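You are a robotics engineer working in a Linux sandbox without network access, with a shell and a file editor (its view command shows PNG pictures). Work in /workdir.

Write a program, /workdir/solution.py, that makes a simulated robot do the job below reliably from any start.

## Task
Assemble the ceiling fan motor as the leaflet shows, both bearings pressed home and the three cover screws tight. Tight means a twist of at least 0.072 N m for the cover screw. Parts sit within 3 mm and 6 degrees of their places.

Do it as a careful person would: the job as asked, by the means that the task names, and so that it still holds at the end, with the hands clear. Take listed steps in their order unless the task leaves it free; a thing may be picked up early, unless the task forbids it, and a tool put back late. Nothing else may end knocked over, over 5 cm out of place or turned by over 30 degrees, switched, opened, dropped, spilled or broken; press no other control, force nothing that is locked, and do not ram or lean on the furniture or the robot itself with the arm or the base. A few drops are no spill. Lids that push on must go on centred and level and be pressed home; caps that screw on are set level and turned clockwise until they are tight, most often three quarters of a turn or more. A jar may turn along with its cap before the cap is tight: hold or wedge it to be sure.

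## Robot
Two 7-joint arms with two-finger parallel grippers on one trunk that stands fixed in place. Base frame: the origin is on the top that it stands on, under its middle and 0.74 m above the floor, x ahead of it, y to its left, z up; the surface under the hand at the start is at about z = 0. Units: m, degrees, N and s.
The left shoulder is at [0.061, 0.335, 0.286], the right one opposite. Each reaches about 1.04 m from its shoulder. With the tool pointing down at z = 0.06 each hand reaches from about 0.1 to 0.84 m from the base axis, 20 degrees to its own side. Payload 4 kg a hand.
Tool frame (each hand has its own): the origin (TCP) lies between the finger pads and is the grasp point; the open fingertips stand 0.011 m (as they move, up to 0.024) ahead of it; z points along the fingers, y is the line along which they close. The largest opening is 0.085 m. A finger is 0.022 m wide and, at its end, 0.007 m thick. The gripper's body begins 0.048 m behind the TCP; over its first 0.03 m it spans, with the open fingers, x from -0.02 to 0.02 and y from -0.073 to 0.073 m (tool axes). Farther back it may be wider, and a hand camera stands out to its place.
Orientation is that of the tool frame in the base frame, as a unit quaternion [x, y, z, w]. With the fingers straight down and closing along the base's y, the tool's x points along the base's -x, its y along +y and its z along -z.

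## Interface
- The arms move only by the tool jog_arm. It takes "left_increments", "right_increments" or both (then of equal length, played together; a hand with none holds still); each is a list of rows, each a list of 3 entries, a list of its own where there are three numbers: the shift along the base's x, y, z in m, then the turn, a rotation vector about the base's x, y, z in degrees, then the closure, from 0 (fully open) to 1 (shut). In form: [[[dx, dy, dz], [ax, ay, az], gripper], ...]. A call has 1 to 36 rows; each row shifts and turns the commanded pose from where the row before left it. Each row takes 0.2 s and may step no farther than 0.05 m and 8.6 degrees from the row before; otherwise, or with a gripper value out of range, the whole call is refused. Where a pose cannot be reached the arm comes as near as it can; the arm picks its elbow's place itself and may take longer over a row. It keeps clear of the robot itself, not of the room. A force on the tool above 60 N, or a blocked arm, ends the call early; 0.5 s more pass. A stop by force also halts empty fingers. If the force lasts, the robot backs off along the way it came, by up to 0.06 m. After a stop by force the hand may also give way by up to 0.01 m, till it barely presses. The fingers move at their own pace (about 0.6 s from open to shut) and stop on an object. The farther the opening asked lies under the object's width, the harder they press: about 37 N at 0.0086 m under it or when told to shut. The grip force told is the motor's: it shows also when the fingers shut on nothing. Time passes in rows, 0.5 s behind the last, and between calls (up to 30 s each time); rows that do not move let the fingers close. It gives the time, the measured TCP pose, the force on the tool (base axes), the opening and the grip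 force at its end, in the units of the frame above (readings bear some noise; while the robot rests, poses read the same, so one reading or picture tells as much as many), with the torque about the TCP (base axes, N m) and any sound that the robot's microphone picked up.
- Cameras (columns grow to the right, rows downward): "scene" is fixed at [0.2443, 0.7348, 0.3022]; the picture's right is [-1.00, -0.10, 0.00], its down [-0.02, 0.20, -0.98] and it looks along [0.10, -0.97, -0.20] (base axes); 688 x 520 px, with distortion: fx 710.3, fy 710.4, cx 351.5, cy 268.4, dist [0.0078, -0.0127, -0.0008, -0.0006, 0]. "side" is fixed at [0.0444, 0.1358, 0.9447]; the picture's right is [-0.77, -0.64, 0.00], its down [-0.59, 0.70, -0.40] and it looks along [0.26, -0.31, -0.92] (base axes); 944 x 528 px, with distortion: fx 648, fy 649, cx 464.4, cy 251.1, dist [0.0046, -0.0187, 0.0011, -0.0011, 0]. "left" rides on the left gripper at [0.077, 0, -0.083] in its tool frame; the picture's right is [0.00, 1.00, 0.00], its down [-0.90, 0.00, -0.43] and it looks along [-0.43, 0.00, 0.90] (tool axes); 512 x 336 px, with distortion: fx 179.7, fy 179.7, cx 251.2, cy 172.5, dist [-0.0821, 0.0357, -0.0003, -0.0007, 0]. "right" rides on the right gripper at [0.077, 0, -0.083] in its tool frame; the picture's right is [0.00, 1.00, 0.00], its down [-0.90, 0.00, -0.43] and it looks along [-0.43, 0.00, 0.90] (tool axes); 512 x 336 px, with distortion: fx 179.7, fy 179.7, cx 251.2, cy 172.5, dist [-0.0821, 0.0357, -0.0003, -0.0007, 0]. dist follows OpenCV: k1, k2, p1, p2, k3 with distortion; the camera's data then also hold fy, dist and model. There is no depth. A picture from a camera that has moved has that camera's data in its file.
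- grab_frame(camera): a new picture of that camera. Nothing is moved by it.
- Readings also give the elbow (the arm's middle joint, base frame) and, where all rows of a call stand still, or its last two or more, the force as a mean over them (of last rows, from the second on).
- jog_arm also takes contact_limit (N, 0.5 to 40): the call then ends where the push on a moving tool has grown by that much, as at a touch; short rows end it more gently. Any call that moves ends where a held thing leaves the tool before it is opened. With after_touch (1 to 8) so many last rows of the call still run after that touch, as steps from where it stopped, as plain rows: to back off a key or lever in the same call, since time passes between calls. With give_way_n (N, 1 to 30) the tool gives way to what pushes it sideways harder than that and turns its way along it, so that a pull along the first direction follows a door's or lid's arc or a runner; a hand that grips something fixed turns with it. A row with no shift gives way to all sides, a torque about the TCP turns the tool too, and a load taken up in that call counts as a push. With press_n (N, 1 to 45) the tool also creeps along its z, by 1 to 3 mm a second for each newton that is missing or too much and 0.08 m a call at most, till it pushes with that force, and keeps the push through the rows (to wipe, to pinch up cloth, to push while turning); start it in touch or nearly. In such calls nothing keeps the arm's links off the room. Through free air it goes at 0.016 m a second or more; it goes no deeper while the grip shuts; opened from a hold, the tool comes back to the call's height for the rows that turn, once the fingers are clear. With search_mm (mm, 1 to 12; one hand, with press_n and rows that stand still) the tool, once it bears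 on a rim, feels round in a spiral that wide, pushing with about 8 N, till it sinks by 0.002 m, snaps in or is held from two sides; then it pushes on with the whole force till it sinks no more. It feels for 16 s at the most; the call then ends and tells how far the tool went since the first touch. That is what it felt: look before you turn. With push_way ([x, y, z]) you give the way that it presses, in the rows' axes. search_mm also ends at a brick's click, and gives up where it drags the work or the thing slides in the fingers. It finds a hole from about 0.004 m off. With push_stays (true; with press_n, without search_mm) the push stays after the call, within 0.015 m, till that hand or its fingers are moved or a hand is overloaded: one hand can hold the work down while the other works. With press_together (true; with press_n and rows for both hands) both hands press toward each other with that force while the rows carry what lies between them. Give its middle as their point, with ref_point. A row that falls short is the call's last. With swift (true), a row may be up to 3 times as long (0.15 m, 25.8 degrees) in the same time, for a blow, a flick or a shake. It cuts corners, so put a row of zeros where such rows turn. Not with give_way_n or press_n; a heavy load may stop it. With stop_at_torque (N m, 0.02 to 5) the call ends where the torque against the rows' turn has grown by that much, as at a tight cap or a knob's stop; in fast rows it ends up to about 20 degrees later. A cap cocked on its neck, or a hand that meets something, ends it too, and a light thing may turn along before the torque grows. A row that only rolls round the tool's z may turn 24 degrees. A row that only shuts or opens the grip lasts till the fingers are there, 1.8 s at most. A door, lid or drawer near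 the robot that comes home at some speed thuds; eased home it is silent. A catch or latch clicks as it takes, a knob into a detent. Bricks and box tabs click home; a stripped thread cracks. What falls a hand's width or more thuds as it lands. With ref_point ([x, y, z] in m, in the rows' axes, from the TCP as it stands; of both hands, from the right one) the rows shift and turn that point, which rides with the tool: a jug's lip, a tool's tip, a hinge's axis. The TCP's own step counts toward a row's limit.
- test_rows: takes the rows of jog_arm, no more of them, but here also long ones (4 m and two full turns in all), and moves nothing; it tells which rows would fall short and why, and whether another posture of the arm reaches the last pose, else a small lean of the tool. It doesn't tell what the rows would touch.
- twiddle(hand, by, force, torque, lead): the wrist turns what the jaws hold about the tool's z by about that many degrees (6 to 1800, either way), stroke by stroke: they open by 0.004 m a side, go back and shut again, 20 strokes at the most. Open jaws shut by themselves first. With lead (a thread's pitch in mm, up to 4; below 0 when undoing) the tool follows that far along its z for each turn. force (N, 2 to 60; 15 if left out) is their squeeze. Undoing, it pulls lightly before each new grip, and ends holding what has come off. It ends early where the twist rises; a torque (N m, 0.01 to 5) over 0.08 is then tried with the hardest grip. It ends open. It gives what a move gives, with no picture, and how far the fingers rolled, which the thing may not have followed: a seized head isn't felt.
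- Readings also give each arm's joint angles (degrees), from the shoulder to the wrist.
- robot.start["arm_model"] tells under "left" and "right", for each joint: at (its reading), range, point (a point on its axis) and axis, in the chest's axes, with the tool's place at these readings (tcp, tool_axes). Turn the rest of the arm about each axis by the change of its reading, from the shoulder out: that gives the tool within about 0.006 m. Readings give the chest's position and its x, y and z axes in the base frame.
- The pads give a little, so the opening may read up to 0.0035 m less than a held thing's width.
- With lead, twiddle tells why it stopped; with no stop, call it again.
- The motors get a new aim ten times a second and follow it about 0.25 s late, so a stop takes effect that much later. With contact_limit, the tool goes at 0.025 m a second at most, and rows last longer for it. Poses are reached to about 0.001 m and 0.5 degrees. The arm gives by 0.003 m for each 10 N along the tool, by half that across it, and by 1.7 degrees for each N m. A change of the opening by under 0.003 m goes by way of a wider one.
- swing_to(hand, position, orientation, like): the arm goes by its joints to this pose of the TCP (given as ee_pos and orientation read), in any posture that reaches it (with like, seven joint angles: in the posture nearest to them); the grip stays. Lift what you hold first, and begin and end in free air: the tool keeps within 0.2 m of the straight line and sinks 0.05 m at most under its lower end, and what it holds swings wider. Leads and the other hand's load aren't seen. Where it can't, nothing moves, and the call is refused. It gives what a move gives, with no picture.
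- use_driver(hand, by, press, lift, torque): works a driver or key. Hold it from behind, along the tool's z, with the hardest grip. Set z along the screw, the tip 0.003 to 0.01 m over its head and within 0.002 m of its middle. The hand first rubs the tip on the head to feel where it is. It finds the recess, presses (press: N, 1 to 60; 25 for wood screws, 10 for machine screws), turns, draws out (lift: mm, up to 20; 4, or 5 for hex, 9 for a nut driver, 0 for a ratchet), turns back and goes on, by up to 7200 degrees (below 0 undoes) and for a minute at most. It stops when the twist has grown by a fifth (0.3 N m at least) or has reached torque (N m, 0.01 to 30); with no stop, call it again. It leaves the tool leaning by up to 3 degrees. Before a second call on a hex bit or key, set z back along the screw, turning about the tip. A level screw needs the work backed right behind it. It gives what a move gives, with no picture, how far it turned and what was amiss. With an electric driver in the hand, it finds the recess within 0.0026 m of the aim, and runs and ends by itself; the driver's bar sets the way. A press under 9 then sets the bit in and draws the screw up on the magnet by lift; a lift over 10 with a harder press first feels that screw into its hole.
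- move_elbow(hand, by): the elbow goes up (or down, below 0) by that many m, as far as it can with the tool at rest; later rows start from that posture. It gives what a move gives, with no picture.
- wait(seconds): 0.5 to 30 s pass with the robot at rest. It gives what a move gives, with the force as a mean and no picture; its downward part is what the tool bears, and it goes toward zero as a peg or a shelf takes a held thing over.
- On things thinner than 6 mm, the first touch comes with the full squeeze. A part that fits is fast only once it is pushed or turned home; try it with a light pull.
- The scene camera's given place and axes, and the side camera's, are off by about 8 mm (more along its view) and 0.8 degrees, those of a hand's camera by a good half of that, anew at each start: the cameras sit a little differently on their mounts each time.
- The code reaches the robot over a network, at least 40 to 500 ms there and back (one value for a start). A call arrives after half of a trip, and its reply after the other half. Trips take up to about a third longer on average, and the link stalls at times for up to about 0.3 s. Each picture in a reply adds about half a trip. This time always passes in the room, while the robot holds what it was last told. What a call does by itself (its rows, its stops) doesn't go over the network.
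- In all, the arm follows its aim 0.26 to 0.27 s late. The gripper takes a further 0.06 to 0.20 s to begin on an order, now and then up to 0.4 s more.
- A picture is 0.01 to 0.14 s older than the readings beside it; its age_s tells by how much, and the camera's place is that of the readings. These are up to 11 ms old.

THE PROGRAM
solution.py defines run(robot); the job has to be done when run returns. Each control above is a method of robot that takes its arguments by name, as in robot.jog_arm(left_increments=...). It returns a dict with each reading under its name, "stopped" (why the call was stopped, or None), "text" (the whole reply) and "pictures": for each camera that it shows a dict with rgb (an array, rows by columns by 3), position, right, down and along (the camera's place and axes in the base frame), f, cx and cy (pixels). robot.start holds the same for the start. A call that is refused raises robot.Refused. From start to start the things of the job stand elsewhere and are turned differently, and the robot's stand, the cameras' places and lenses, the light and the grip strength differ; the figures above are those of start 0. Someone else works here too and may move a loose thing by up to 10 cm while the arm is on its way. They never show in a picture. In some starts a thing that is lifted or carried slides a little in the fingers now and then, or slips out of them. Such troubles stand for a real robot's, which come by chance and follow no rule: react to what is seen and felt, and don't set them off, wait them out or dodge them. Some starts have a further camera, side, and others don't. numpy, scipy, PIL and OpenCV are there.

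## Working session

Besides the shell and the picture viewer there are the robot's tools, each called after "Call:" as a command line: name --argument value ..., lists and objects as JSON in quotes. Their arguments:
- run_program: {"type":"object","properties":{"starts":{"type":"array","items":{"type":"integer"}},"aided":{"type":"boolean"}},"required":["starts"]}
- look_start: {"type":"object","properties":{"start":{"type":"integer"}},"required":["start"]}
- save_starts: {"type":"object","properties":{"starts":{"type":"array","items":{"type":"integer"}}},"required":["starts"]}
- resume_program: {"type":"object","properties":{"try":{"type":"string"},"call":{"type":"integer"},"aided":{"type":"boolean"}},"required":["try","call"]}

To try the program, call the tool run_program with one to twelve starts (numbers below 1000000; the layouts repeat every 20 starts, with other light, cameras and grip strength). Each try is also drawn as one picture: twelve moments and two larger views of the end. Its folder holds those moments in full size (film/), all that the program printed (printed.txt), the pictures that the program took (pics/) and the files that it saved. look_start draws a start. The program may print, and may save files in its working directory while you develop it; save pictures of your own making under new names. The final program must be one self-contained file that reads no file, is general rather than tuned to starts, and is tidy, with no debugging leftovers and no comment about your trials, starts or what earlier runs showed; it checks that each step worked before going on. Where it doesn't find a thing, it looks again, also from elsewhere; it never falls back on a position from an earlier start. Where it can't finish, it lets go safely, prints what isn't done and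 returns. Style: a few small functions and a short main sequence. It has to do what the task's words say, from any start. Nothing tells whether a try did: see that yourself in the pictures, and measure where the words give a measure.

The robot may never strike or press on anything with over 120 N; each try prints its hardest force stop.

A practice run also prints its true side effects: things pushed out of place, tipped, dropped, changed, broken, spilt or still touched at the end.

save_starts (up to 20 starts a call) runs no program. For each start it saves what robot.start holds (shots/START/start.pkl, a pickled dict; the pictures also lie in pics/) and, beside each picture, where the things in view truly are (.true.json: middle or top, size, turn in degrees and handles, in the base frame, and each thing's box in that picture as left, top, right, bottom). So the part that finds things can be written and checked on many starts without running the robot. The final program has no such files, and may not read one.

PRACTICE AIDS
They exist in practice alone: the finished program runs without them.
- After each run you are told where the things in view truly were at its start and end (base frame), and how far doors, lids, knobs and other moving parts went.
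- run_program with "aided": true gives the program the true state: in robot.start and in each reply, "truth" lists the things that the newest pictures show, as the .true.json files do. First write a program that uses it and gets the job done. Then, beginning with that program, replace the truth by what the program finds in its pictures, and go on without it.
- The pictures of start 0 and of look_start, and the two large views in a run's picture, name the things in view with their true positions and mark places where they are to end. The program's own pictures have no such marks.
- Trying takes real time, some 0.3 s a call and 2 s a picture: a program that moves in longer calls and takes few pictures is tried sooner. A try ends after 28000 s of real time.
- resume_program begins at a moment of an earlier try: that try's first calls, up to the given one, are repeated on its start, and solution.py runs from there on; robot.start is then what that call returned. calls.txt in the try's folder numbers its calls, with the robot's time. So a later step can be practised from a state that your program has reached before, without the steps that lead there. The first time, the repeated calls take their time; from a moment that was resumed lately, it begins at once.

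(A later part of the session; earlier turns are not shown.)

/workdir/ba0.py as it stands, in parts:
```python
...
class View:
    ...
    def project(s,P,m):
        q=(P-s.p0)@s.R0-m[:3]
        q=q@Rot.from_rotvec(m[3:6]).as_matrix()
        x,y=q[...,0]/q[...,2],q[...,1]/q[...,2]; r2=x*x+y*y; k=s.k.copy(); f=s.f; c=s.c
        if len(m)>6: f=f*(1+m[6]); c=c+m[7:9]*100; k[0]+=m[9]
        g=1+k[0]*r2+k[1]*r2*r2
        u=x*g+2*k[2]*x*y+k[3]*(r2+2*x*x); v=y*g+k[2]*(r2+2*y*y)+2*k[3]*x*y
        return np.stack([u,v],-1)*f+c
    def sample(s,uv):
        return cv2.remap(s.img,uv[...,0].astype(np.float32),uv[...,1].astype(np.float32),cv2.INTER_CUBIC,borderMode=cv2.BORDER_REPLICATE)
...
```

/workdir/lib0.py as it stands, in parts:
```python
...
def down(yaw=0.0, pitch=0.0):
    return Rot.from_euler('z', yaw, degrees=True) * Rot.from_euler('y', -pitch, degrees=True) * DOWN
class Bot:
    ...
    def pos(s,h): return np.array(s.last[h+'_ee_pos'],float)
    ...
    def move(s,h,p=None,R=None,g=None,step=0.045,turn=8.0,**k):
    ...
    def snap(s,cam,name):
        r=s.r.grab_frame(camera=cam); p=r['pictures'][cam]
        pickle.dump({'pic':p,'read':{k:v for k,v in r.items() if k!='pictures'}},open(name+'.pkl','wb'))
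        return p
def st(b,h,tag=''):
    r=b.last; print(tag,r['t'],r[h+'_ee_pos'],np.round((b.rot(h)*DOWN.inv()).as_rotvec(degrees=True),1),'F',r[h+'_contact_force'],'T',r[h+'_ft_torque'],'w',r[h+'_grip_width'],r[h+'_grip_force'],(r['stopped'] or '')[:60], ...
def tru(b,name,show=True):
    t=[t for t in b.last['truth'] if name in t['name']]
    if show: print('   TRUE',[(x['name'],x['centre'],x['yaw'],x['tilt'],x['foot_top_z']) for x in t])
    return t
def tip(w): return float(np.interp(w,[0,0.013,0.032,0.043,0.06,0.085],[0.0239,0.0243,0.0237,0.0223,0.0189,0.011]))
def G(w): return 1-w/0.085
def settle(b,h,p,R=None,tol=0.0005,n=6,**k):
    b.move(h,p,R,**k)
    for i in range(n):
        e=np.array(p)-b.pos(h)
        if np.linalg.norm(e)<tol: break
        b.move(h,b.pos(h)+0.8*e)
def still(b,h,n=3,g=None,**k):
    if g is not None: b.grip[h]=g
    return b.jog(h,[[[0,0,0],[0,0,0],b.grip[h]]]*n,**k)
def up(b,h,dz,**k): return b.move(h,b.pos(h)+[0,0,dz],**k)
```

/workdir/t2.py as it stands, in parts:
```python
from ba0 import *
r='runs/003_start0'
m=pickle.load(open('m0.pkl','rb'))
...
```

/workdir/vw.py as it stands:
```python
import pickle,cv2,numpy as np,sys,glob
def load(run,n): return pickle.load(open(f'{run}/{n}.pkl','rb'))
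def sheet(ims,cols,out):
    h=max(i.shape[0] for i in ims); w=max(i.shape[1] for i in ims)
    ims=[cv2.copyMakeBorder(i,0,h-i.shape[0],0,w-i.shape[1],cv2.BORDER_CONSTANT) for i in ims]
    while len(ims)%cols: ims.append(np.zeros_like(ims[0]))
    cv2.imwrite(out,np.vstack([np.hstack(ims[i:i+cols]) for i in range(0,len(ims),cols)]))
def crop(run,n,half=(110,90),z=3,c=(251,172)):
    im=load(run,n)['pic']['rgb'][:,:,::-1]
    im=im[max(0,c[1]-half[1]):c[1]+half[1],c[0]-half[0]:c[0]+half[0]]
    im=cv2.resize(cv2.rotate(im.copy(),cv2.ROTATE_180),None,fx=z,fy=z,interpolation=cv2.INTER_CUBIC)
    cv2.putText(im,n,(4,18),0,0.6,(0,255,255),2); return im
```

```bash
cd /workdir; cut -c1-250 $(ls -d runs/* | tail -1)/printed.txt | grep -v "^left\|^chest" | head -44; tail -1 $(ls -d runs/* | tail -1)/calls.txt
```

```text
   TRUE [('small black bearing', [0.201, 0.006, 0.005], 68.0, 0, [0.0, 0.01])]
   TRUE [('small black bearing', [0.201, 0.006, 0.005], 68.0, 0, [0.0, 0.01])]
   TRUE [('small black bearing', [0.201, 0.006, 0.005], 68.0, 0, [0.0, 0.01])]
at 9.7 [0.2008, 0.0064, 0.0287] [ 0.1 -0.1  0.5] F [0.0, 0.2, 0.8] T [-0.01, 0.03, 0.02] w 0.0554 0.0  []
grip 11.5 [0.2008, 0.0064, 0.0288] [ 0.1 -0.1  0.5] F [1.1, 0.1, -0.3] T [0.0, 0.02, 0.02] w 0.032 36.9  []
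lift 13.1 [0.2011, 0.0068, 0.0594] [ 0.1 -0.1  0.5] F [-0.6, -0.3, -0.7] T [0.04, -0.01, -0.03] w 0.032 37.0  []
   TRUE [('small black bearing', [0.202, 0.007, 0.036], 68.0, 0, [0.031, 0.041])]
over 21.5 [0.3604, -0.0796, 0.0471] [ 0.1 -0.1  0.5] F [-0.8, -0.3, -1.4] T [0.02, -0.01, 0.02] w 0.032 37.4  []
touch 23.5 [0.3601, -0.0792, 0.0378] [ 0.1 -0.1  0.5] F [0.4, -0.6, 1.6] T [-0.02, 0.01, -0.02] w 0.032 36.5 stopped in row 7 (right hand): the force on the tool changed []
   TRUE [('small black bearing', [0.36, -0.079, 0.014], 68.0, 0, [0.009, 0.019])]
press3 25.1 [0.3601, -0.0792, 0.0377] [ 0.1 -0.1  0.5] F [0.0, -0.4, 2.7] T [-0.01, 0.04, 0.01] w 0.032 36.9  []
   TRUE [('small black bearing', [0.361, -0.079, 0.014], 68.0, 0, [0.009, 0.019])]
press6 26.7 [0.3602, -0.0794, 0.0373] [ 0.  -0.1  0.5] F [-0.7, -1.2, 5.4] T [-0.01, 0.02, -0.02] w 0.032 36.7  []
   TRUE [('small black bearing', [0.361, -0.079, 0.014], 68.0, 0, [0.009, 0.019])]
press10 28.3 [0.3602, -0.0794, 0.0373] [ 0.  -0.1  0.5] F [-1.4, -1.7, 6.8] T [-0.07, 0.03, -0.03] w 0.032 37.0  []
   TRUE [('small black bearing', [0.361, -0.079, 0.013], 68.0, 0, [0.008, 0.019])]
press15 30.0 [0.3602, -0.0795, 0.0373] [ 0.  -0.2  0.5] F [-1.1, -2.6, 13.0] T [-0.04, 0.04, -0.02] w 0.032 37.4  []
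   TRUE [('small black bearing', [0.361, -0.079, 0.013], 68.0, 0, [0.008, 0.018])]
released 33.5 [0.3599, -0.0795, 0.0517] [ 0.1 -0.2  0.5] F [-0.6, 0.9, 0.3] T [0.01, 0.01, 0.04] w 0.0455 0.1  []
touch 43.0 [0.3605, -0.08, 0.0435] [ 0.1 -0.1  0.5] F [-0.2, -0.4, 0.7] T [-0.03, 0.0, -0.02] w 0.0157 0.1 stopped in row 16 (right hand): the force on the tool change []
press3 44.6 [0.3608, -0.08, 0.0424] [ 0.1 -0.1  0.5] F [-0.4, -0.9, 3.7] T [-0.06, 0.04, -0.02] w 0.0157 0.2  [('heard', 'snap')]
press6 46.2 [0.3608, -0.08, 0.0423] [ 0.  -0.1  0.5] F [-0.7, -1.3, 4.8] T [-0.06, 0.01, 0.0] w 0.0157 0.1  []
press10 47.8 [0.3608, -0.0799, 0.0423] [ 0.  -0.1  0.5] F [-1.1, -0.9, 8.6] T [-0.07, 0.12, 0.01] w 0.0157 0.0  []
press30 49.4 [0.361, -0.0795, 0.0423] [-0.2 -0.2  0.6] F [-4.2, -5.6, 32.1] T [-0.24, 0.22, -0.06] w 0.0164 3.6  []
   TRUE [('small black bearing', [0.36, -0.08, 0.013], 68.0, 0, [0.008, 0.018])]
   TRUE [('rotor ring', [0.251, -0.306, 0.009], 102.0, 0, [0.0, 0.018])]
   TRUE [('rotor ring', [0.251, -0.306, 0.009], 102.0, 0, [0.0, 0.018])]
   TRUE [('rotor ring', [0.251, -0.306, 0.009], 102.0, 0, [0.0, 0.018])]
at 61.5 [0.3086, -0.3063, 0.0365] [-0.3 -0.1 89.8] F [-0.1, 0.3, 0.7] T [0.05, -0.04, -0.01] w 0.0357 0.1  []
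grip 63.3 [0.3086, -0.3063, 0.0364] [-0.3 -0.1 89.7] F [0.5, 0.3, -0.1] T [-0.04, 0.16, 0.05] w 0.014 36.8  []
lift 64.9 [0.308, -0.3062, 0.0675] [ 0.   0.  89.7] F [1.2, -0.2, -1.4] T [-0.01, 0.41, 0.13] w 0.0126 32.4  []
   TRUE [('rotor ring', [0.254, -0.308, 0.024], 102.0, 14, [-0.004, 0.052])]
   TRUE [('lower motor cover', [0.36, -0.08, 0.018], -90.0, 0, [0.0, 0.036])]
   TRUE [('rotor ring', [0.249, -0.308, 0.009], 103.0, 0, [0.0, 0.018])]
   TRUE [('rotor ring', [0.249, -0.308, 0.009], 103.0, 0, [0.0, 0.018])]
touch 79.5 [0.4605, 0.005, 0.0558] [-0.3 -0.1 88.7] F [0.4, 1.1, 0.1] T [0.01, -0.02, 0.0] w 0.0003 29.8  []
   TRUE [('rotor ring', [0.249, -0.308, 0.009], 103.0, 0, [0.0, 0.018])]
rel 81.2 [0.4605, 0.005, 0.056] [-0.3 -0.1 88.7] F [0.1, -0.4, 0.8] T [0.02, -0.01, 0.0] w 0.0298 0.1  []
   TRUE [('rotor ring', [0.249, -0.308, 0.009], 103.0, 0, [0.0, 0.018])]
   TRUE [('lower motor cover', [0.36, -0.08, 0.018], -90.0, 0, [0.0, 0.036])]
touch 87.5 [0.4613, 0.004, 0.0597] [-0.1 -0.1 88.7] F [0.4, -0.6, -0.3] T [-0.04, -0.01, 0.02] w 0.0001 29.3  []
press 89.1 [0.4611, 0.0036, 0.0295] [-0.1  0.  88.7] F [0.7, 0.1, 0.4] T [-0.02, 0.0, -0.03] w 0.0001 29.7  []
   TRUE [('rotor ring', [0.249, -0.308, 0.009], 103.0, 0, [0.0, 0.018])]
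   TRUE [('lower motor cover', [0.36, -0.08, 0.018], -90.0, 0, [0.0, 0.036])]
100 118.8 s grab_frame
```

```bash
cd /workdir; cat >> lib0.py <<'E'
def lower(b,h,z,lim=4,step=0.002,tag='touch'):
    p=b.pos(h); b.move(h,[p[0],p[1],z],contact_limit=lim,step=step); st(b,h,tag)
def pick(b,h,name,z,w,opening,yaw=0,off=(0,0),hi=0.2,i=0):
    p=tru(b,name,0)[i]['centre']
    b.move(h,[p[0]+off[0],p[1]+off[1],hi],down(yaw),g=G(opening)); b.snap(h,name[:5]+'0');p=tru(b,name,0)[i]['centre']
    b.move(h,[p[0]+off[0],p[1]+off[1],z+tip(w)+0.03],down(yaw)); b.snap(h,name[:5]+'1');p=tru(b,name)[i]['centre']
    settle(b,h,[p[0]+off[0],p[1]+off[1],z+tip(w)],down(yaw)); st(b,h,'at')
    still(b,h,4,g=1); st(b,h,'grip')
    up(b,h,0.03,step=0.006); st(b,h,'lift'); b.snap(h,name[:5]+'2'); tru(b,name)
def over(b,h,name,C,z0,z1,R=None,off=(0,0)):
    b.move(h,[C[0]+off[0],C[1]+off[1],z0],R); b.snap(h,name[:5]+'3'); p=tru(b,name)[0]['centre']
    settle(b,h,[*(b.pos(h)[:2]+C-p[:2]),z1]); b.snap(h,name[:5]+'4'); tru(b,name)
E
cat lib0.py > solution.py; cat >> solution.py <<'E'
def run(robot):
    b=Bot(robot); h='right'; C=np.array([0.36,-0.08])
    b.move('left',[0.40,0.35,0.33])
    pick(b,h,'small black',0.005,0.032,0.055); up(b,h,0.03)
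    b.move(h,[*C,0.09]); settle(b,h,[*C,0.047]); st(b,h,'over')
    lower(b,h,0.033); tru(b,'small black')
    still(b,h,3,g=G(0.045)); up(b,h,0.02); st(b,h,'released')
    still(b,h,3,g=G(0.016)); settle(b,h,[*C,0.05])
    lower(b,h,0.035,lim=3,step=0.001)
    still(b,h,5,press_n=25); st(b,h,'press')
    up(b,h,0.1); b.snap(h,'a7'); tru(b,'small black')
    pick(b,h,'rotor',0.005,0.013,0.035,90,(0.0575,0)); up(b,h,0.05)
    over(b,h,'rotor',C,0.11,0.073,off=(0.0575,0))
    lower(b,h,0.055); b.snap(h,'r5'); tru(b,'rotor')
    still(b,h,3,g=G(0.03)); st(b,h,'rel'); up(b,h,0.03); b.snap(h,'r6'); tru(b,'rotor'); tru(b,'lower')
    still(b,h,3,g=1); lower(b,h,0.06); still(b,h,5,press_n=15); st(b,h,'press');up(b,h,0.1);b.snap(h,'r7'); tru(b,'rotor'); tru(b,'lower')
    b.move(h,[0.36,-0.1,0.22])
    pick(b,h,'wound',0.085,0.015,0.045); up(b,h,0.05)
    over(b,h,'wound',C,0.19,0.145)
    lower(b,h,0.105); b.snap(h,'s5'); tru(b,'wound')
    still(b,h,5,press_n=15); st(b,h,'press'); tru(b,'wound')
    still(b,h,3,g=G(0.045)); st(b,h,'rel'); up(b,h,0.09); b.snap(h,'s6'); tru(b,'wound'); tru(b,'lower')
    still(b,h,3,g=1); b.move(h,[*C,0.16]); lower(b,h,0.14); still(b,h,5,press_n=20); st(b,h,'press'); up(b,h,0.06); tru(b,'wound')
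    pick(b,h,'large red',0.002,0.035,0.06); up(b,h,0.13)
    over(b,h,'large red',C,0.19,0.157)
    lower(b,h,0.07); b.snap(h,'t5'); tru(b,'large red')
    still(b,h,5,press_n=10); st(b,h,'press'); tru(b,'large red')
    still(b,h,3,g=G(0.05)); up(b,h,0.015); st(b,h,'released');tru(b,'large red')
    still(b,h,3,g=G(0.02)); lower(b,h,0.07,lim=3,step=0.001)
    still(b,h,5,press_n=25); st(b,h,'press'); tru(b,'large red')
    still(b,h,3,g=G(0.05)); up(b,h,0.11); b.snap(h,'t7'); tru(b,'large red')
E
```

```text
(no output)
```

Call:
run_program --starts '[0]' --aided true

```text
start 0: the program ran to its end; ended at 153 s after 130 calls; force stops 0; side effects: none; picture: runs/007_start0/film.png
truly, at the start (base frame, m): rotor ring middle [0.251, -0.306, 0.009], turned 102.0 degrees; wound stator middle [0.43, -0.264, 0.061], turned -81.0 degrees; upper motor cover middle [0.415, 0.145, 0.021], turned -70.0 degrees; grey dust seal middle [0.231, -0.133, 0.005], turned 180.0 degrees; small black bearing middle [0.201, 0.006, 0.005], turned 68.0 degrees; large red bearing middle [0.187, 0.086, 0.006], turned 75.0 degrees; cover screw middle [0.505, -0.035, 0.041], turned -90.0 degrees; cover screw middle [0.505, -0.065, 0.041], turned -90.0 degrees; cover screw middle [0.505, -0.095, 0.041], turned -90.0 degrees; yellow screwdriver middle [0.505, -0.128, 0.083], turned -90.0 degrees; stator block middle [0.43, -0.264, 0.008], turned -81.0 degrees; ceiling fan motor leaflet middle [0.637, -0.08, 0.133], turned -90.0 degrees; lower motor cover middle [0.36, -0.08, 0.018], turned -90.0 degrees; yellow sleeve middle [0.32, 0.31, 0.03], turned -90.0 degrees; black sleeve middle [0.32, 0.35, 0.03], turned -90.0 degrees; shielded bearing middle [0.44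, 0.4, 0.005], turned -90.0 degrees
truly, at the end (base frame, m): rotor ring middle [0.361, -0.08, 0.036], turned 102.0 degrees; wound stator middle [0.36, -0.08, 0.066], turned -81.0 degrees; upper motor cover middle [0.415, 0.145, 0.021], turned -70.0 degrees; grey dust seal middle [0.231, -0.133, 0.005], turned 180.0 degrees; small black bearing middle [0.36, -0.08, 0.013], turned 66.0 degrees; large red bearing middle [0.36, -0.08, 0.06], turned 75.0 degrees; cover screw middle [0.505, -0.035, 0.041], turned -90.0 degrees; cover screw middle [0.505, -0.065, 0.041], turned -90.0 degrees; cover screw middle [0.505, -0.095, 0.041], turned -90.0 degrees; lower motor cover middle [0.36, -0.08, 0.018], turned -90.0 degrees; yellow screwdriver middle [0.505, -0.128, 0.083], turned -90.0 degrees; stator block middle [0.429, -0.264, 0.008], turned -81.0 degrees; ceiling fan motor leaflet middle [0.637, -0.08, 0.133], turned -90.0 degrees; black sleeve middle [0.32, 0.35, 0.03], turned -90.0 degrees; yellow sleeve middle [0.32, 0.31, 0.03], turned -90.0 degrees; red sleeve middle [0.32, 0.39, 0.03], turned -90.0 degrees
1.2, 6.9] T [-0.1, 0.1, 0.01] w 0.0147 36.6  []
   TRUE [('wound stator', [0.36, -0.08, 0.066], -81.0, 0, [0.009, 0.124])]
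rel 98.0 [0.3601, -0.0798, 0.114] [ 0.3  0.3 -0.3] F [-0.2, 0.3, 0.3] T [-0.01, -0.01, 0.04] w 0.0452 0.0  []
   TRUE [('wound stator', [0.36, -0.08, 0.066], -81.0, 0, [0.009, 0.124])]
   TRUE [('lower motor cover', [0.36, -0.08, 0.018], -90.0, 0, [0.0, 0.036])]
touch 104.3 [0.3602, -0.0806, 0.1478] [ 0.3  0.3 -0.3] F [0.2, 0.5, 0.6] T [0.01, -0.06, -0.01] w 0.0002 29.3 stopped in row 9 (right hand): the force on the tool changed []
press 105.9 [0.3607, -0.0799, 0.1478] [ 0.3  0.1 -0.3] F [-2.6, -2.5, 17.5] T [-0.09, 0.08, 0.01] w 0.0002 27.2  []
   TRUE [('wound stator', [0.36, -0.08, 0.066], -81.0, 0, [0.009, 0.124])]
   TRUE [('large red bearing', [0.187, 0.086, 0.006], 75.0, 0, [0.0, 0.011])]
at 116.6 [0.1878, 0.0867, 0.0259] [ 0.3 -0.1 -0.1] F [-0.8, 0.1, 0.0] T [-0.01, 0.0, 0.01] w 0.0602 0.0  []
grip 118.4 [0.1878, 0.0862, 0.0258] [ 0.3 -0.1 -0.1] F [0.3, 0.0, -0.5] T [0.0, -0.03, 0.03] w 0.0348 36.8  []
lift 120.0 [0.1875, 0.0859, 0.056] [ 0.3 -0.1 -0.2] F [0.4, -0.9, -0.1] T [-0.01, 0.01, 0.01] w 0.0348 36.2  []
   TRUE [('large red bearing', [0.187, 0.086, 0.036], 75.0, 0, [0.03, 0.041])]
   TRUE [('large red bearing', [0.359, -0.08, 0.168], 75.0, 0, [0.162, 0.174])]
   TRUE [('large red bearing', [0.36, -0.08, 0.137], 75.0, 0, [0.131, 0.142])]
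touch 138.7 [0.3605, -0.0799, 0.0798] [ 0.3 -0.1 -0.1] F [0.6, -0.7, -1.7] T [-0.02, -0.04, 0.0] w 0.0348 36.9 stopped in row 5 (right hand): the force on the tool changed [('heard', 'snap')]
   TRUE [('large red bearing', [0.36, -0.08, 0.06], 75.0, 0, [0.054, 0.065])]
press 140.5 [0.3606, -0.0797, 0.0798] [ 0.3 -0.1 -0.1] F [-0.9, -1.3, 8.9] T [-0.07, 0.05, -0.01] w 0.0348 37.4  []
   TRUE [('large red bearing', [0.36, -0.08, 0.059], 75.0, 0, [0.054, 0.065])]
released 143.6 [0.3599, -0.08, 0.091] [ 0.5 -0.2 -0.1] F [-0.3, -0.6, -0.4] T [-0.01, 0.04, 0.04] w 0.0504 0.0  []
   TRUE [('large red bearing', [0.36, -0.08, 0.06], 75.0, 0, [0.054, 0.065])]
touch 146.6 [0.3605, -0.0798, 0.0892] [ 0.3 -0.1 -0.1] F [0.7, 0.5, 0.4] T [-0.04, 0.0, -0.01] w 0.0207 0.0 stopped in row 4 (right hand): the force on the tool changed []
press 148.8 [0.3605, -0.0793, 0.089] [ 0.1 -0.3 -0.1] F [-0.5, -4.4, 23.8] T [-0.24, 0.11, -0.03] w 0.0208 2.6  []
   TRUE [('large red bearing', [0.36, -0.08, 0.059], 75.0, 0, [0.054, 0.065])]
   TRUE [('large red bearing', [0.36, -0.08, 0.06], 75.0, 0, [0.054, 0.065])]
```

```bash
cd /workdir; cut -c1-220 $(ls -d runs/* | tail -1)/printed.txt | grep -v "^left\|^chest" | sed -n '9,45p'; tail -1 $(ls -d runs/* | tail -1)/calls.txt
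```

```text
released 30.4 [0.3609, -0.0786, 0.0614] [0.3 0.1 0.2] F [0.1, 0.5, -0.4] T [0.04, 0.01, 0.01] w 0.0455 0.1  []
touch 36.1 [0.3602, -0.0803, 0.0431] [0.3 0.1 0.2] F [0.2, 0.4, -0.8] T [-0.02, 0.0, -0.01] w 0.0157 0.0 stopped in row 9 (right hand): the force on the tool changed [('heard', 'snap')]
press 37.7 [0.3608, -0.08, 0.0423] [0.1 0.  0.2] F [-3.3, -2.4, 24.9] T [-0.18, 0.14, 0.01] w 0.0162 1.2  []
   TRUE [('small black bearing', [0.36, -0.08, 0.013], 66.0, 0, [0.008, 0.018])]
   TRUE [('rotor ring', [0.251, -0.306, 0.009], 102.0, 0, [0.0, 0.018])]
at 45.5 [0.3081, -0.3057, 0.0293] [-0.1  0.1 90.3] F [0.2, -0.3, -0.3] T [0.0, -0.04, -0.05] w 0.0356 0.0  []
grip 47.3 [0.3082, -0.3056, 0.0293] [-0.1  0.1 90.3] F [0.5, 2.1, -0.3] T [-0.05, 0.02, -0.1] w 0.0137 37.1  []
lift 49.1 [0.3086, -0.3062, 0.0581] [-0.5 -0.3 90.3] F [0.7, 1.2, -4.4] T [-0.01, -0.28, 0.03] w 0.0137 37.3  []
   TRUE [('rotor ring', [0.252, -0.307, 0.037], 102.0, 1, [0.027, 0.047])]
   TRUE [('rotor ring', [0.359, -0.081, 0.087], 102.0, 1, [0.077, 0.098])]
   TRUE [('rotor ring', [0.36, -0.081, 0.052], 102.0, 1, [0.042, 0.062])]
touch 58.3 [0.4176, -0.079, 0.0602] [-0.1  0.1 90.3] F [0.2, -0.1, -4.9] T [0.01, -0.32, 0.01] w 0.0137 36.8 stopped in row 10 (right hand): the force on the tool change []
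   TRUE [('rotor ring', [0.361, -0.08, 0.039], 102.0, 1, [0.029, 0.049])]
rel 59.8 [0.4173, -0.0786, 0.0604] [-0.1  0.1 90.3] F [-0.5, 0.0, -0.8] T [0.01, -0.02, 0.0] w 0.0296 0.0  []
   TRUE [('rotor ring', [0.361, -0.08, 0.036], 102.0, 0, [0.027, 0.045])]
   TRUE [('lower motor cover', [0.36, -0.08, 0.018], -90.0, 0, [0.0, 0.036])]
touch 65.8 [0.4177, -0.0786, 0.0688] [-0.1  0.1 90.4] F [0.7, -0.6, 0.4] T [0.0, 0.0, 0.0] w 0.0 29.8 stopped in row 14 (right hand): the force on the tool change []
press 67.4 [0.418, -0.0785, 0.0687] [-0.1 -0.  90.5] F [-2.1, -3.2, 14.9] T [0.0, 0.11, 0.08] w 0.0 26.3  []
   TRUE [('rotor ring', [0.361, -0.08, 0.036], 102.0, 0, [0.027, 0.045])]
   TRUE [('lower motor cover', [0.36, -0.08, 0.018], -90.0, 0, [0.0, 0.036])]
   TRUE [('wound stator', [0.43, -0.264, 0.061], -81.0, 0, [0.004, 0.119])]
at 77.4 [0.43, -0.2642, 0.109] [-0.1  0.2 -0.2] F [-0.1, -0.6, -0.8] T [0.01, 0.01, 0.0] w 0.0447 0.0  []
grip 79.2 [0.43, -0.2639, 0.109] [ 0.2  0.3 -0.3] F [0.3, -0.9, -0.1] T [-0.05, -0.02, 0.01] w 0.0147 37.3  []
lift 81.1 [0.4302, -0.2648, 0.1384] [ 0.3  0.3 -0.3] F [0.2, -0.1, -7.2] T [-0.02, 0.0, 0.0] w 0.0147 37.1  []
   TRUE [('wound stator', [0.43, -0.265, 0.091], -81.0, 0, [0.033, 0.148])]
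   TRUE [('wound stator', [0.362, -0.08, 0.14], -81.0, 0, [0.083, 0.198])]
   TRUE [('wound stator', [0.36, -0.079, 0.097], -81.0, 0, [0.039, 0.155])]
touch 94.2 [0.3601, -0.0796, 0.114] [ 0.3  0.3 -0.3] F [-0.6, 0.3, -6.4] T [-0.01, -0.02, -0.04] w 0.0147 37.1 stopped in row 18 (right hand): the force on the tool change []
   TRUE [('wound stator', [0.36, -0.08, 0.066], -81.0, 0, [0.009, 0.124])]
press 95.9 [0.3603, -0.0795, 0.114] [ 0.3  0.3 -0.3] F [-1.2, -1.2, 6.9] T [-0.1, 0.1, 0.01] w 0.0147 36.6  []
   TRUE [('wound stator', [0.36, -0.08, 0.066], -81.0, 0, [0.009, 0.124])]
rel 98.0 [0.3601, -0.0798, 0.114] [ 0.3  0.3 -0.3] F [-0.2, 0.3, 0.3] T [-0.01, -0.01, 0.04] w 0.0452 0.0  []
   TRUE [('wound stator', [0.36, -0.08, 0.066], -81.0, 0, [0.009, 0.124])]
   TRUE [('lower motor cover', [0.36, -0.08, 0.018], -90.0, 0, [0.0, 0.036])]
touch 104.3 [0.3602, -0.0806, 0.1478] [ 0.3  0.3 -0.3] F [0.2, 0.5, 0.6] T [0.01, -0.06, -0.01] w 0.0002 29.3 stopped in row 9 (right hand): the force on the tool changed []
press 105.9 [0.3607, -0.0799, 0.1478] [ 0.3  0.1 -0.3] F [-2.6, -2.5, 17.5] T [-0.09, 0.08, 0.01] w 0.0002 27.2  []
   TRUE [('wound stator', [0.36, -0.08, 0.066], -81.0, 0, [0.009, 0.124])]
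130 152.6 s grab_frame
```

```bash
cd /workdir; cat > t3.py <<'E'
from ba0 import *
r='runs/003_start0'
m=pickle.load(open('m0.pkl','rb'))
def patch(v,c,z,half=0.012,n=240):
    g=np.linspace(-half,half,n); X,Y=np.meshgrid(g,g)
    P=np.stack([c[0]+X,c[1]-Y,np.full_like(X,z)],-1)
    im=np.clip(v.sample(v.project(P,m)),0,255).astype(np.uint8)[:,:,::-1].copy()
    cv2.circle(im,(n//2,n//2),int(0.002/half*n/2),(255,0,255),1); return im
ims=[]
for nm,idx,c,z,a0 in (('low',(3,4,13),(0.35938,-0.0792),0.0355,180),('upp',(1,4,2),(0.41456,0.14566),0.0045,200)):
  for k in range(3):
    for i in idx:
        v=View(load(r,nm+'%02d'%i)['pic']); a=np.radians(a0+120*k)
        ims.append(patch(v,np.array(c)+0.075*np.array([np.cos(a),np.sin(a)]),z,n=200))
sheet(ims,9,'v/a.png')
E
python3 t3.py
cat lib0.py > solution.py; cat >> solution.py <<'E'
def run(robot):
    b=Bot(robot); h='right'; C=np.array([0.36,-0.08])
    pick(b,h,'upper',0.029,0.042,0.07,yaw=20); up(b,h,0.11)
    over(b,h,'upper',C,0.19,0.18,R=down(0))
    lower(b,h,0.08); b.snap(h,'u5'); tru(b,'upper')
    still(b,h,5,press_n=15); st(b,h,'press'); tru(b,'upper')
    still(b,h,3,g=G(0.06)); up(b,h,0.02); st(b,h,'released');tru(b,'upper')
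    still(b,h,3,g=G(0.022)); lower(b,h,0.09,lim=3,step=0.001)
    still(b,h,5,press_n=25); st(b,h,'press'); tru(b,'upper')
    still(b,h,3,g=G(0.05)); up(b,h,0.09); b.snap(h,'u7'); tru(b,'upper'); tru(b,'lower')
E
```

```text
(no output)
```

Call:
resume_program --try "runs/007_start0" --call 130 --aided true

```text
start 0: the program ran to its end; ended at 192 s after 31 calls; force stops 0; side effects: none; picture: runs/008_start0/film.png
truly, at the start (base frame, m): rotor ring middle [0.251, -0.306, 0.009], turned 102.0 degrees; wound stator middle [0.43, -0.264, 0.061], turned -81.0 degrees; upper motor cover middle [0.415, 0.145, 0.021], turned -70.0 degrees; grey dust seal middle [0.231, -0.133, 0.005], turned 180.0 degrees; small black bearing middle [0.201, 0.006, 0.005], turned 68.0 degrees; large red bearing middle [0.187, 0.086, 0.006], turned 75.0 degrees; cover screw middle [0.505, -0.035, 0.041], turned -90.0 degrees; cover screw middle [0.505, -0.065, 0.041], turned -90.0 degrees; cover screw middle [0.505, -0.095, 0.041], turned -90.0 degrees; yellow screwdriver middle [0.505, -0.128, 0.083], turned -90.0 degrees; stator block middle [0.43, -0.264, 0.008], turned -81.0 degrees; ceiling fan motor leaflet middle [0.637, -0.08, 0.133], turned -90.0 degrees; lower motor cover middle [0.36, -0.08, 0.018], turned -90.0 degrees; yellow sleeve middle [0.32, 0.31, 0.03], turned -90.0 degrees; black sleeve middle [0.32, 0.35, 0.03], turned -90.0 degrees; shielded bearing middle [0.44, 0.4, 0.005], turned -90.0 degrees
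truly, at the end (base frame, m): rotor ring middle [0.361, -0.08, 0.036], turned 102.0 degrees; wound stator middle [0.361, -0.079, 0.066], turned -81.0 degrees; upper motor cover middle [0.361, -0.079, 0.057], turned -90.0 degrees; grey dust seal middle [0.231, -0.133, 0.005], turned 180.0 degrees; small black bearing middle [0.36, -0.08, 0.013], turned 66.0 degrees; large red bearing middle [0.361, -0.079, 0.06], turned 75.0 degrees; cover screw middle [0.505, -0.035, 0.041], turned -90.0 degrees; cover screw middle [0.505, -0.065, 0.041], turned -90.0 degrees; cover screw middle [0.505, -0.095, 0.041], turned -90.0 degrees; lower motor cover middle [0.36, -0.08, 0.018], turned -90.0 degrees; yellow screwdriver middle [0.505, -0.128, 0.083], turned -90.0 degrees; stator block middle [0.43, -0.265, 0.008], turned -81.0 degrees; ceiling fan motor leaflet middle [0.637, -0.08, 0.133], turned -90.0 degrees; black sleeve middle [0.32, 0.35, 0.03], turned -90.0 degrees; yellow sleeve middle [0.32, 0.31, 0.03], turned -90.0 degrees; red sleeve middle [0.32, 0.39, 0.03], turned -90.0 degrees
   TRUE [('upper motor cover', [0.415, 0.145, 0.021], -70.0, 0, [0.0, 0.042])]
at 160.5 [0.4158, 0.1444, 0.0511] [-0.1  0.3 19.8] F [-0.2, 0.0, -0.5] T [0.02, 0.01, 0.0] w 0.0702 0.0  []
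grip 162.3 [0.4156, 0.1444, 0.0512] [-0.1  0.3 19.9] F [-0.5, 0.7, 0.1] T [-0.11, -0.01, -0.01] w 0.043 36.7  []
lift 163.9 [0.4163, 0.144, 0.0823] [-0.1  0.3 19.8] F [0.8, 0.3, -2.8] T [-0.01, -0.01, 0.01] w 0.043 36.9  []
   TRUE [('upper motor cover', [0.416, 0.144, 0.052], -70.0, 0, [0.031, 0.073])]
   TRUE [('upper motor cover', [0.36, -0.08, 0.159], -90.0, 1, [0.137, 0.181])]
   TRUE [('upper motor cover', [0.36, -0.08, 0.149], -90.0, 1, [0.127, 0.171])]
touch 179.2 [0.3607, -0.0793, 0.0874] [-0.1 -0.1  0.1] F [-1.4, 0.6, -3.4] T [0.01, 0.0, 0.01] w 0.043 36.9 stopped in row 13 (right hand): the force on the tool change []
   TRUE [('upper motor cover', [0.36, -0.079, 0.057], -90.0, 0, [0.036, 0.078])]
press 181.0 [0.3609, -0.0791, 0.0874] [-0.1 -0.2  0.1] F [-1.8, -2.4, 10.3] T [0.01, 0.08, 0.02] w 0.043 36.8  []
   TRUE [('upper motor cover', [0.361, -0.079, 0.057], -90.0, 0, [0.036, 0.078])]
released 183.9 [0.3605, -0.0773, 0.1009] [-0.1 -0.1  0.1] F [0.1, -0.3, -1.4] T [-0.01, 0.0, -0.02] w 0.0604 0.0  []
   TRUE [('upper motor cover', [0.361, -0.079, 0.057], -90.0, 0, [0.036, 0.078])]
touch 186.8 [0.361, -0.0777, 0.102] [-0.1 -0.1  0.1] F [-0.3, -0.1, 1.4] T [-0.01, 0.0, -0.02] w 0.0225 0.1 stopped in row 3 (right hand): the force on the tool changed []
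press 188.4 [0.3612, -0.0773, 0.1018] [-0.1 -0.2  0.1] F [-3.3, -2.3, 24.7] T [-0.13, 0.2, -0.03] w 0.0235 2.5  []
   TRUE [('upper motor cover', [0.361, -0.079, 0.057], -90.0, 0, [0.036, 0.078])]
   TRUE [('upper motor cover', [0.361, -0.079, 0.057], -90.0, 0, [0.036, 0.078])]
   TRUE [('lower motor cover', [0.36, -0.08, 0.018], -90.0, 0, [0.0, 0.036])]
```

View /workdir/v/a.png

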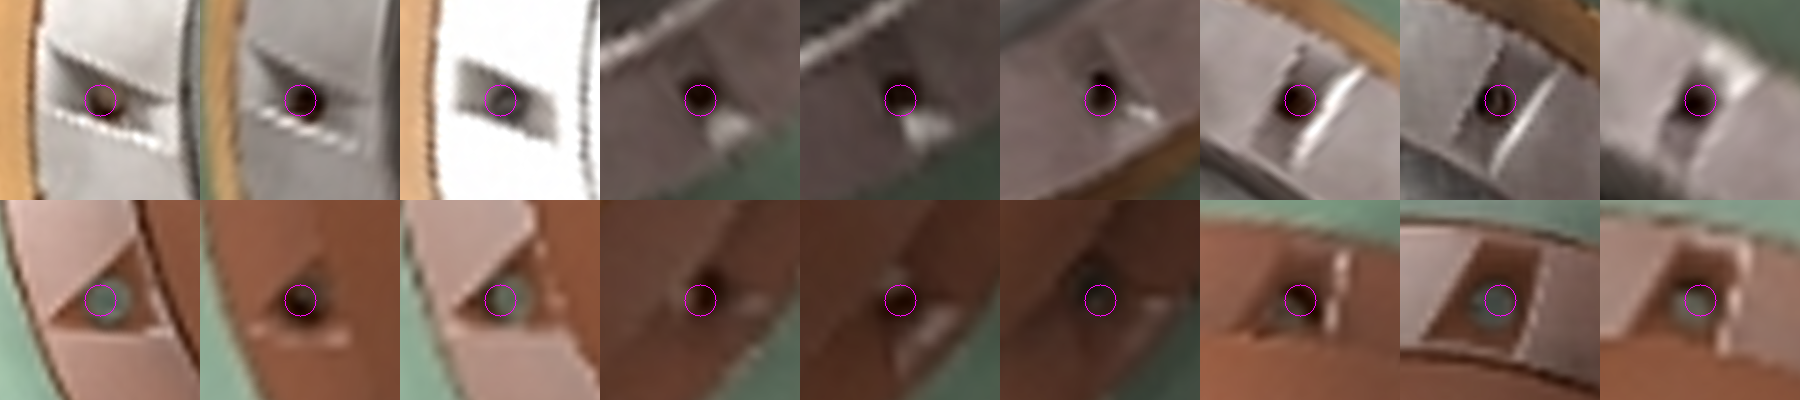

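```bash
cd /workdir; cat lib0.py > solution.py; cat >> solution.py <<'E'
def run(robot):
    b=Bot(robot); h='right'; C=np.array([0.3605,-0.0795])
    hp=np.array([0.004,0,0.0213])
    for k,(y,phi) in enumerate(((-0.035,180),(-0.095,60),(-0.065,-60))):
        R=down(-90,15); s=np.array([0.505,y,0.047])
        b.move(h,[0.45,-0.03,0.22],down(-60,15),g=G(0.022))
        b.move(h,s-R.apply(hp)+[0,0.02,0.12],R)
        b.move(h,s-R.apply(hp)+[0,0.005,0.03],R); b.snap(h,'sc%d_0'%k)
        settle(b,h,s-R.apply(hp),R,contact_limit=4); st(b,h,'at'); b.snap(h,'sc%d_1'%k)
        still(b,h,4,g=1); st(b,h,'grip')
        up(b,h,0.02,step=0.004); st(b,h,'lift'); b.snap(h,'sc%d_2'%k); tru(b,'cover screw')
        b.move(h,b.pos(h)+[0,0.02,0.1])
        b.move(h,[0.38,-0.06,0.2])
        if phi==-60: b.move(h,None,down(-170,15))
        R=down(phi-180,15); H=C+0.0745*np.array([np.cos(np.radians(phi)),np.sin(np.radians(phi))])
        b.move(h,np.r_[H,0.18]-R.apply(hp),R)
        b.move(h,np.r_[H,0.07]-R.apply(hp),R); b.snap(h,'sc%d_3'%k)
        t=min(tru(b,'cover screw'),key=lambda t:np.linalg.norm(t['centre'][:2]-H))
        settle(b,h,np.r_[H,0.058]-R.apply(hp),R); st(b,h,'over'); b.snap(h,'sc%d_4'%k); tru(b,'cover screw')
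        lower(b,h,b.pos(h)[2]-0.016,lim=2.5,step=0.001); b.snap(h,'sc%d_5'%k); print(b.pos(h)+R.apply(hp)); tru(b,'cover screw')
        still(b,h,3,g=G(0.018)); st(b,h,'rel'); up(b,h,0.03); b.snap(h,'sc%d_6'%k); tru(b,'cover screw')
        up(b,h,0.11)
        if phi==-60: b.move(h,None,down(-170,15))
E
```

```text
(no output)
```

Call:
resume_program --try "runs/008_start0" --call 161 --aided true

```text
start 0: the program ran to its end; ended at 293 s after 95 calls; force stops 0; side effects: none; picture: runs/009_start0/film.png
truly, at the start (base frame, m): rotor ring middle [0.251, -0.306, 0.009], turned 102.0 degrees; wound stator middle [0.43, -0.264, 0.061], turned -81.0 degrees; upper motor cover middle [0.415, 0.145, 0.021], turned -70.0 degrees; grey dust seal middle [0.231, -0.133, 0.005], turned 180.0 degrees; small black bearing middle [0.201, 0.006, 0.005], turned 68.0 degrees; large red bearing middle [0.187, 0.086, 0.006], turned 75.0 degrees; cover screw middle [0.505, -0.035, 0.041], turned -90.0 degrees; cover screw middle [0.505, -0.065, 0.041], turned -90.0 degrees; cover screw middle [0.505, -0.095, 0.041], turned -90.0 degrees; yellow screwdriver middle [0.505, -0.128, 0.083], turned -90.0 degrees; stator block middle [0.43, -0.264, 0.008], turned -81.0 degrees; ceiling fan motor leaflet middle [0.637, -0.08, 0.133], turned -90.0 degrees; lower motor cover middle [0.36, -0.08, 0.018], turned -90.0 degrees; yellow sleeve middle [0.32, 0.31, 0.03], turned -90.0 degrees; black sleeve middle [0.32, 0.35, 0.03], turned -90.0 degrees; shielded bearing middle [0.44, 0.4, 0.005], turned -90.0 degrees
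truly, at the end (base frame, m): rotor ring middle [0.361, -0.08, 0.036], turned 102.0 degrees; wound stator middle [0.36, -0.08, 0.066], turned -81.0 degrees; upper motor cover middle [0.36, -0.08, 0.057], turned -90.0 degrees; grey dust seal middle [0.231, -0.133, 0.005], turned 180.0 degrees; large red bearing middle [0.36, -0.08, 0.06], turned 75.0 degrees; cover screw middle [0.286, -0.08, 0.043], turned -1.0 degrees; cover screw middle [0.398, -0.144, 0.043], turned 120.0 degrees; cover screw middle [0.397, -0.016, 0.043], turned -120.0 degrees; yellow screwdriver middle [0.504, -0.128, 0.083], turned -90.0 degrees; lower motor cover middle [0.36, -0.08, 0.018], turned -90.0 degrees; stator block middle [0.43, -0.265, 0.008], turned -81.0 degrees; ceiling fan motor leaflet middle [0.637, -0.08, 0.133], turned -90.0 degrees; black sleeve middle [0.32, 0.35, 0.03], turned -90.0 degrees; yellow sleeve middle [0.32, 0.31, 0.03], turned -90.0 degrees; blue sleeve middle [0.32, 0.43, 0.03], turned -90.0 degrees; shielded bearing middle [0.44, 0.4, 0.005], turned -90.0 degrees
, -0.02, 0.01] w 0.0085 36.8 stopped in row 10 (right hand): the force on the tool change []
[ 0.39787543 -0.0148282   0.0510905 ]
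   TRUE [('cover screw', [0.286, -0.08, 0.043], -1.0, 0, [0.035, 0.051]), ('cover screw', [0.505, -0.065, 0.041], -90.0, 0, [0.033, 0.049]), ('cover screw', [0.398, -0.015, 0.045], -120.0, 1, [0.037, 0.053])]
rel 254.4 [0.3987, -0.0135, 0.0727] [ -15.5   -8.9 -119.2] F [0.1, -0.7, -0.1] T [-0.02, 0.03, 0.03] w 0.0179 0.0  []
   TRUE [('cover screw', [0.286, -0.08, 0.043], -1.0, 0, [0.035, 0.051]), ('cover screw', [0.505, -0.065, 0.041], -90.0, 0, [0.033, 0.049]), ('cover screw', [0.397, -0.016, 0.043], -120.0, 0, [0.035, 0.051])]
at 265.4 [0.5052, -0.0632, 0.0682] [-11.5 -11.5 -89.5] F [0.1, 0.6, 0.0] T [0.01, 0.02, -0.02] w 0.0222 0.1  []
grip 267.2 [0.5052, -0.0632, 0.0683] [-11.5 -11.5 -89.5] F [0.3, 0.0, 0.4] T [-0.01, -0.02, 0.01] w 0.0091 37.3  []
lift 269.0 [0.5071, -0.0631, 0.0879] [-11.5 -11.5 -89.5] F [0.4, -0.3, 0.8] T [0.04, -0.05, 0.0] w 0.0091 36.7  []
   TRUE [('cover screw', [0.286, -0.08, 0.043], -1.0, 0, [0.035, 0.051]), ('cover screw', [0.507, -0.065, 0.061], -90.0, 1, [0.053, 0.069]), ('cover screw', [0.397, -0.016, 0.043], -120.0, 0, [0.035, 0.051])]
   TRUE [('cover screw', [0.286, -0.08, 0.043], -1.0, 0, [0.035, 0.051]), ('cover screw', [0.399, -0.144, 0.065], 120.0, 1, [0.057, 0.074]), ('cover screw', [0.397, -0.016, 0.043], -120.0, 0, [0.035, 0.051])]
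over 284.0 [0.3989, -0.145, 0.0799] [ 16.2  -9.2 118.9] F [-0.6, -0.2, 0.6] T [0.01, 0.0, -0.03] w 0.0091 36.7  []
   TRUE [('cover screw', [0.286, -0.08, 0.043], -1.0, 0, [0.035, 0.051]), ('cover screw', [0.398, -0.143, 0.053], 120.0, 1, [0.045, 0.061]), ('cover screw', [0.397, -0.016, 0.043], -120.0, 0, [0.035, 0.051])]
touch 286.5 [0.3982, -0.1451, 0.0729] [ 16.1  -9.  119. ] F [0.7, -0.2, -0.1] T [0.0, -0.01, -0.01] w 0.0091 37.0 stopped in row 9 (right hand): the force on the tool changed []
[ 0.39737543 -0.1436718   0.0512905 ]
   TRUE [('cover screw', [0.286, -0.08, 0.043], -1.0, 0, [0.035, 0.051]), ('cover screw', [0.397, -0.143, 0.046], 120.0, 1, [0.038, 0.054]), ('cover screw', [0.397, -0.016, 0.043], -120.0, 0, [0.035, 0.051])]
rel 288.1 [0.3982, -0.145, 0.0729] [ 16.2  -9.2 118.9] F [0.2, -0.5, -0.7] T [-0.03, 0.01, 0.02] w 0.0177 0.0  []
   TRUE [('cover screw', [0.286, -0.08, 0.043], -1.0, 0, [0.035, 0.051]), ('cover screw', [0.398, -0.144, 0.043], 120.0, 0, [0.035, 0.051]), ('cover screw', [0.397, -0.016, 0.043], -120.0, 0, [0.035, 0.051])]
```

```bash
cd /workdir; D=$(ls -d runs/* | tail -1); sed 's/cover screw//g' $D/printed.txt | cut -c1-260 | head -30; tail -1 $D/calls.txt; python3 -c "
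from vw import *
sheet([crop('$D','sc%d_%d'%(k,j),(50,45),3,(251,205)) for k in range(3) for j in range(7)],7,'v/a.png')"
```

```text
at 203.9 [0.5048, -0.0339, 0.0683] [-11.3 -12.  -89.4] F [-0.1, 0.4, 0.3] T [0.0, 0.03, 0.0] w 0.0217 0.0  []
grip 205.8 [0.5049, -0.0336, 0.0688] [-11.3 -12.  -89.4] F [-0.4, 1.2, 1.0] T [0.02, 0.01, -0.04] w 0.0085 37.1  []
lift 207.7 [0.5045, -0.0331, 0.0894] [-11.3 -12.  -89.4] F [0.2, -0.1, -0.5] T [0.0, -0.01, 0.0] w 0.0085 36.4  []
   TRUE [('', [0.504, -0.035, 0.062], -91.0, 3, [0.054, 0.07]), ('', [0.505, -0.065, 0.041], -90.0, 0, [0.033, 0.049]), ('', [0.505, -0.095, 0.041], -90.0, 0, [0.033, 0.049])]
   TRUE [('', [0.287, -0.08, 0.062], 0.0, 3, [0.054, 0.071]), ('', [0.505, -0.065, 0.041], -90.0, 0, [0.033, 0.049]), ('', [0.505, -0.095, 0.041], -90.0, 0, [0.033, 0.049])]
over 216.7 [0.2844, -0.0792, 0.0799] [ -0.2 -14.8   0. ] F [0.7, 0.3, 0.2] T [-0.01, -0.03, -0.01] w 0.0085 36.1  []
   TRUE [('', [0.286, -0.08, 0.052], -1.0, 3, [0.044, 0.06]), ('', [0.505, -0.065, 0.041], -90.0, 0, [0.033, 0.049]), ('', [0.505, -0.095, 0.041], -90.0, 0, [0.033, 0.049])]
touch 219.5 [0.2841, -0.0797, 0.0726] [ -0.2 -14.7   0. ] F [-1.6, -0.2, 0.0] T [-0.02, 0.01, 0.01] w 0.0085 36.3 stopped in row 10 (right hand): the force on the tool change []
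[ 0.28574914 -0.0797      0.0509905 ]
   TRUE [('', [0.286, -0.08, 0.045], -1.0, 3, [0.037, 0.053]), ('', [0.505, -0.065, 0.041], -90.0, 0, [0.033, 0.049]), ('', [0.505, -0.095, 0.041], -90.0, 0, [0.033, 0.049])]
rel 221.0 [0.2843, -0.0786, 0.0724] [ -0.2 -14.7   0. ] F [0.2, 0.2, 1.1] T [0.01, -0.01, -0.01] w 0.0178 0.1  []
   TRUE [('', [0.286, -0.08, 0.043], -1.0, 0, [0.035, 0.051]), ('', [0.505, -0.065, 0.041], -90.0, 0, [0.033, 0.049]), ('', [0.505, -0.095, 0.041], -90.0, 0, [0.033, 0.049])]
at 234.9 [0.5054, -0.0931, 0.069] [-11.5 -12.  -89.4] F [-0.2, 0.6, 2.0] T [-0.07, -0.02, 0.0] w 0.0219 0.1  []
grip 236.7 [0.5053, -0.0931, 0.069] [-11.6 -12.1 -89.4] F [0.0, -0.3, 2.9] T [-0.02, 0.01, -0.01] w 0.0086 36.7  []
lift 238.5 [0.506, -0.0932, 0.0882] [-11.5 -12.  -89.4] F [-0.1, 0.1, 0.2] T [-0.01, -0.01, 0.0] w 0.0086 36.3  []
   TRUE [('', [0.286, -0.08, 0.043], -1.0, 0, [0.035, 0.051]), ('', [0.505, -0.065, 0.041], -90.0, 0, [0.033, 0.049]), ('', [0.506, -0.095, 0.06], -90.0, 1, [0.052, 0.068])]
   TRUE [('', [0.286, -0.08, 0.043], -1.0, 0, [0.035, 0.051]), ('', [0.505, -0.065, 0.041], -90.0, 0, [0.033, 0.049]), ('', [0.397, -0.013, 0.063], -120.0, 1, [0.055, 0.072])]
over 249.8 [0.3987, -0.0131, 0.08] [ -15.5   -9.  -119.2] F [-1.2, -0.2, 0.2] T [0.0, 0.03, 0.02] w 0.0086 37.1  []
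   TRUE [('', [0.286, -0.08, 0.043], -1.0, 0, [0.035, 0.051]), ('', [0.505, -0.065, 0.041], -90.0, 0, [0.033, 0.049]), ('', [0.398, -0.015, 0.052], -120.0, 1, [0.044, 0.06])]
touch 252.7 [0.3987, -0.0134, 0.0727] [ -15.5   -9.  -119.2] F [0.0, 1.1, -0.4] T [-0.01, -0.02, 0.01] w 0.0085 36.8 stopped in row 10 (right hand): the force on the tool change []
[ 0.39787543 -0.0148282   0.0510905 ]
   TRUE [('', [0.286, -0.08, 0.043], -1.0, 0, [0.035, 0.051]), ('', [0.505, -0.065, 0.041], -90.0, 0, [0.033, 0.049]), ('', [0.398, -0.015, 0.045], -120.0, 1, [0.037, 0.053])]
rel 254.4 [0.3987, -0.0135, 0.0727] [ -15.5   -8.9 -119.2] F [0.1, -0.7, -0.1] T [-0.02, 0.03, 0.03] w 0.0179 0.0  []
   TRUE [('', [0.286, -0.08, 0.043], -1.0, 0, [0.035, 0.051]), ('', [0.505, -0.065, 0.041], -90.0, 0, [0.033, 0.049]), ('', [0.397, -0.016, 0.043], -120.0, 0, [0.035, 0.051])]
at 265.4 [0.5052, -0.0632, 0.0682] [-11.5 -11.5 -89.5] F [0.1, 0.6, 0.0] T [0.01, 0.02, -0.02] w 0.0222 0.1  []
grip 267.2 [0.5052, -0.0632, 0.0683] [-11.5 -11.5 -89.5] F [0.3, 0.0, 0.4] T [-0.01, -0.02, 0.01] w 0.0091 37.3  []
lift 269.0 [0.5071, -0.0631, 0.0879] [-11.5 -11.5 -89.5] F [0.4, -0.3, 0.8] T [0.04, -0.05, 0.0] w 0.0091 36.7  []
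   TRUE [('', [0.286, -0.08, 0.043], -1.0, 0, [0.035, 0.051]), ('', [0.507, -0.065, 0.061], -90.0, 1, [0.053, 0.069]), ('', [0.397, -0.016, 0.043], -120.0, 0, [0.035, 0.051])]
   TRUE [('', [0.286, -0.08, 0.043], -1.0, 0, [0.035, 0.051]), ('', [0.399, -0.144, 0.065], 120.0, 1, [0.057, 0.074]), ('', [0.397, -0.016, 0.043], -120.0, 0, [0.035, 0.051])]
over 284.0 [0.3989, -0.145, 0.0799] [ 16.2  -9.2 118.9] F [-0.6, -0.2, 0.6] T [0.01, 0.0, -0.03] w 0.0091 36.7  []
256 292.8 s jog_arm
```

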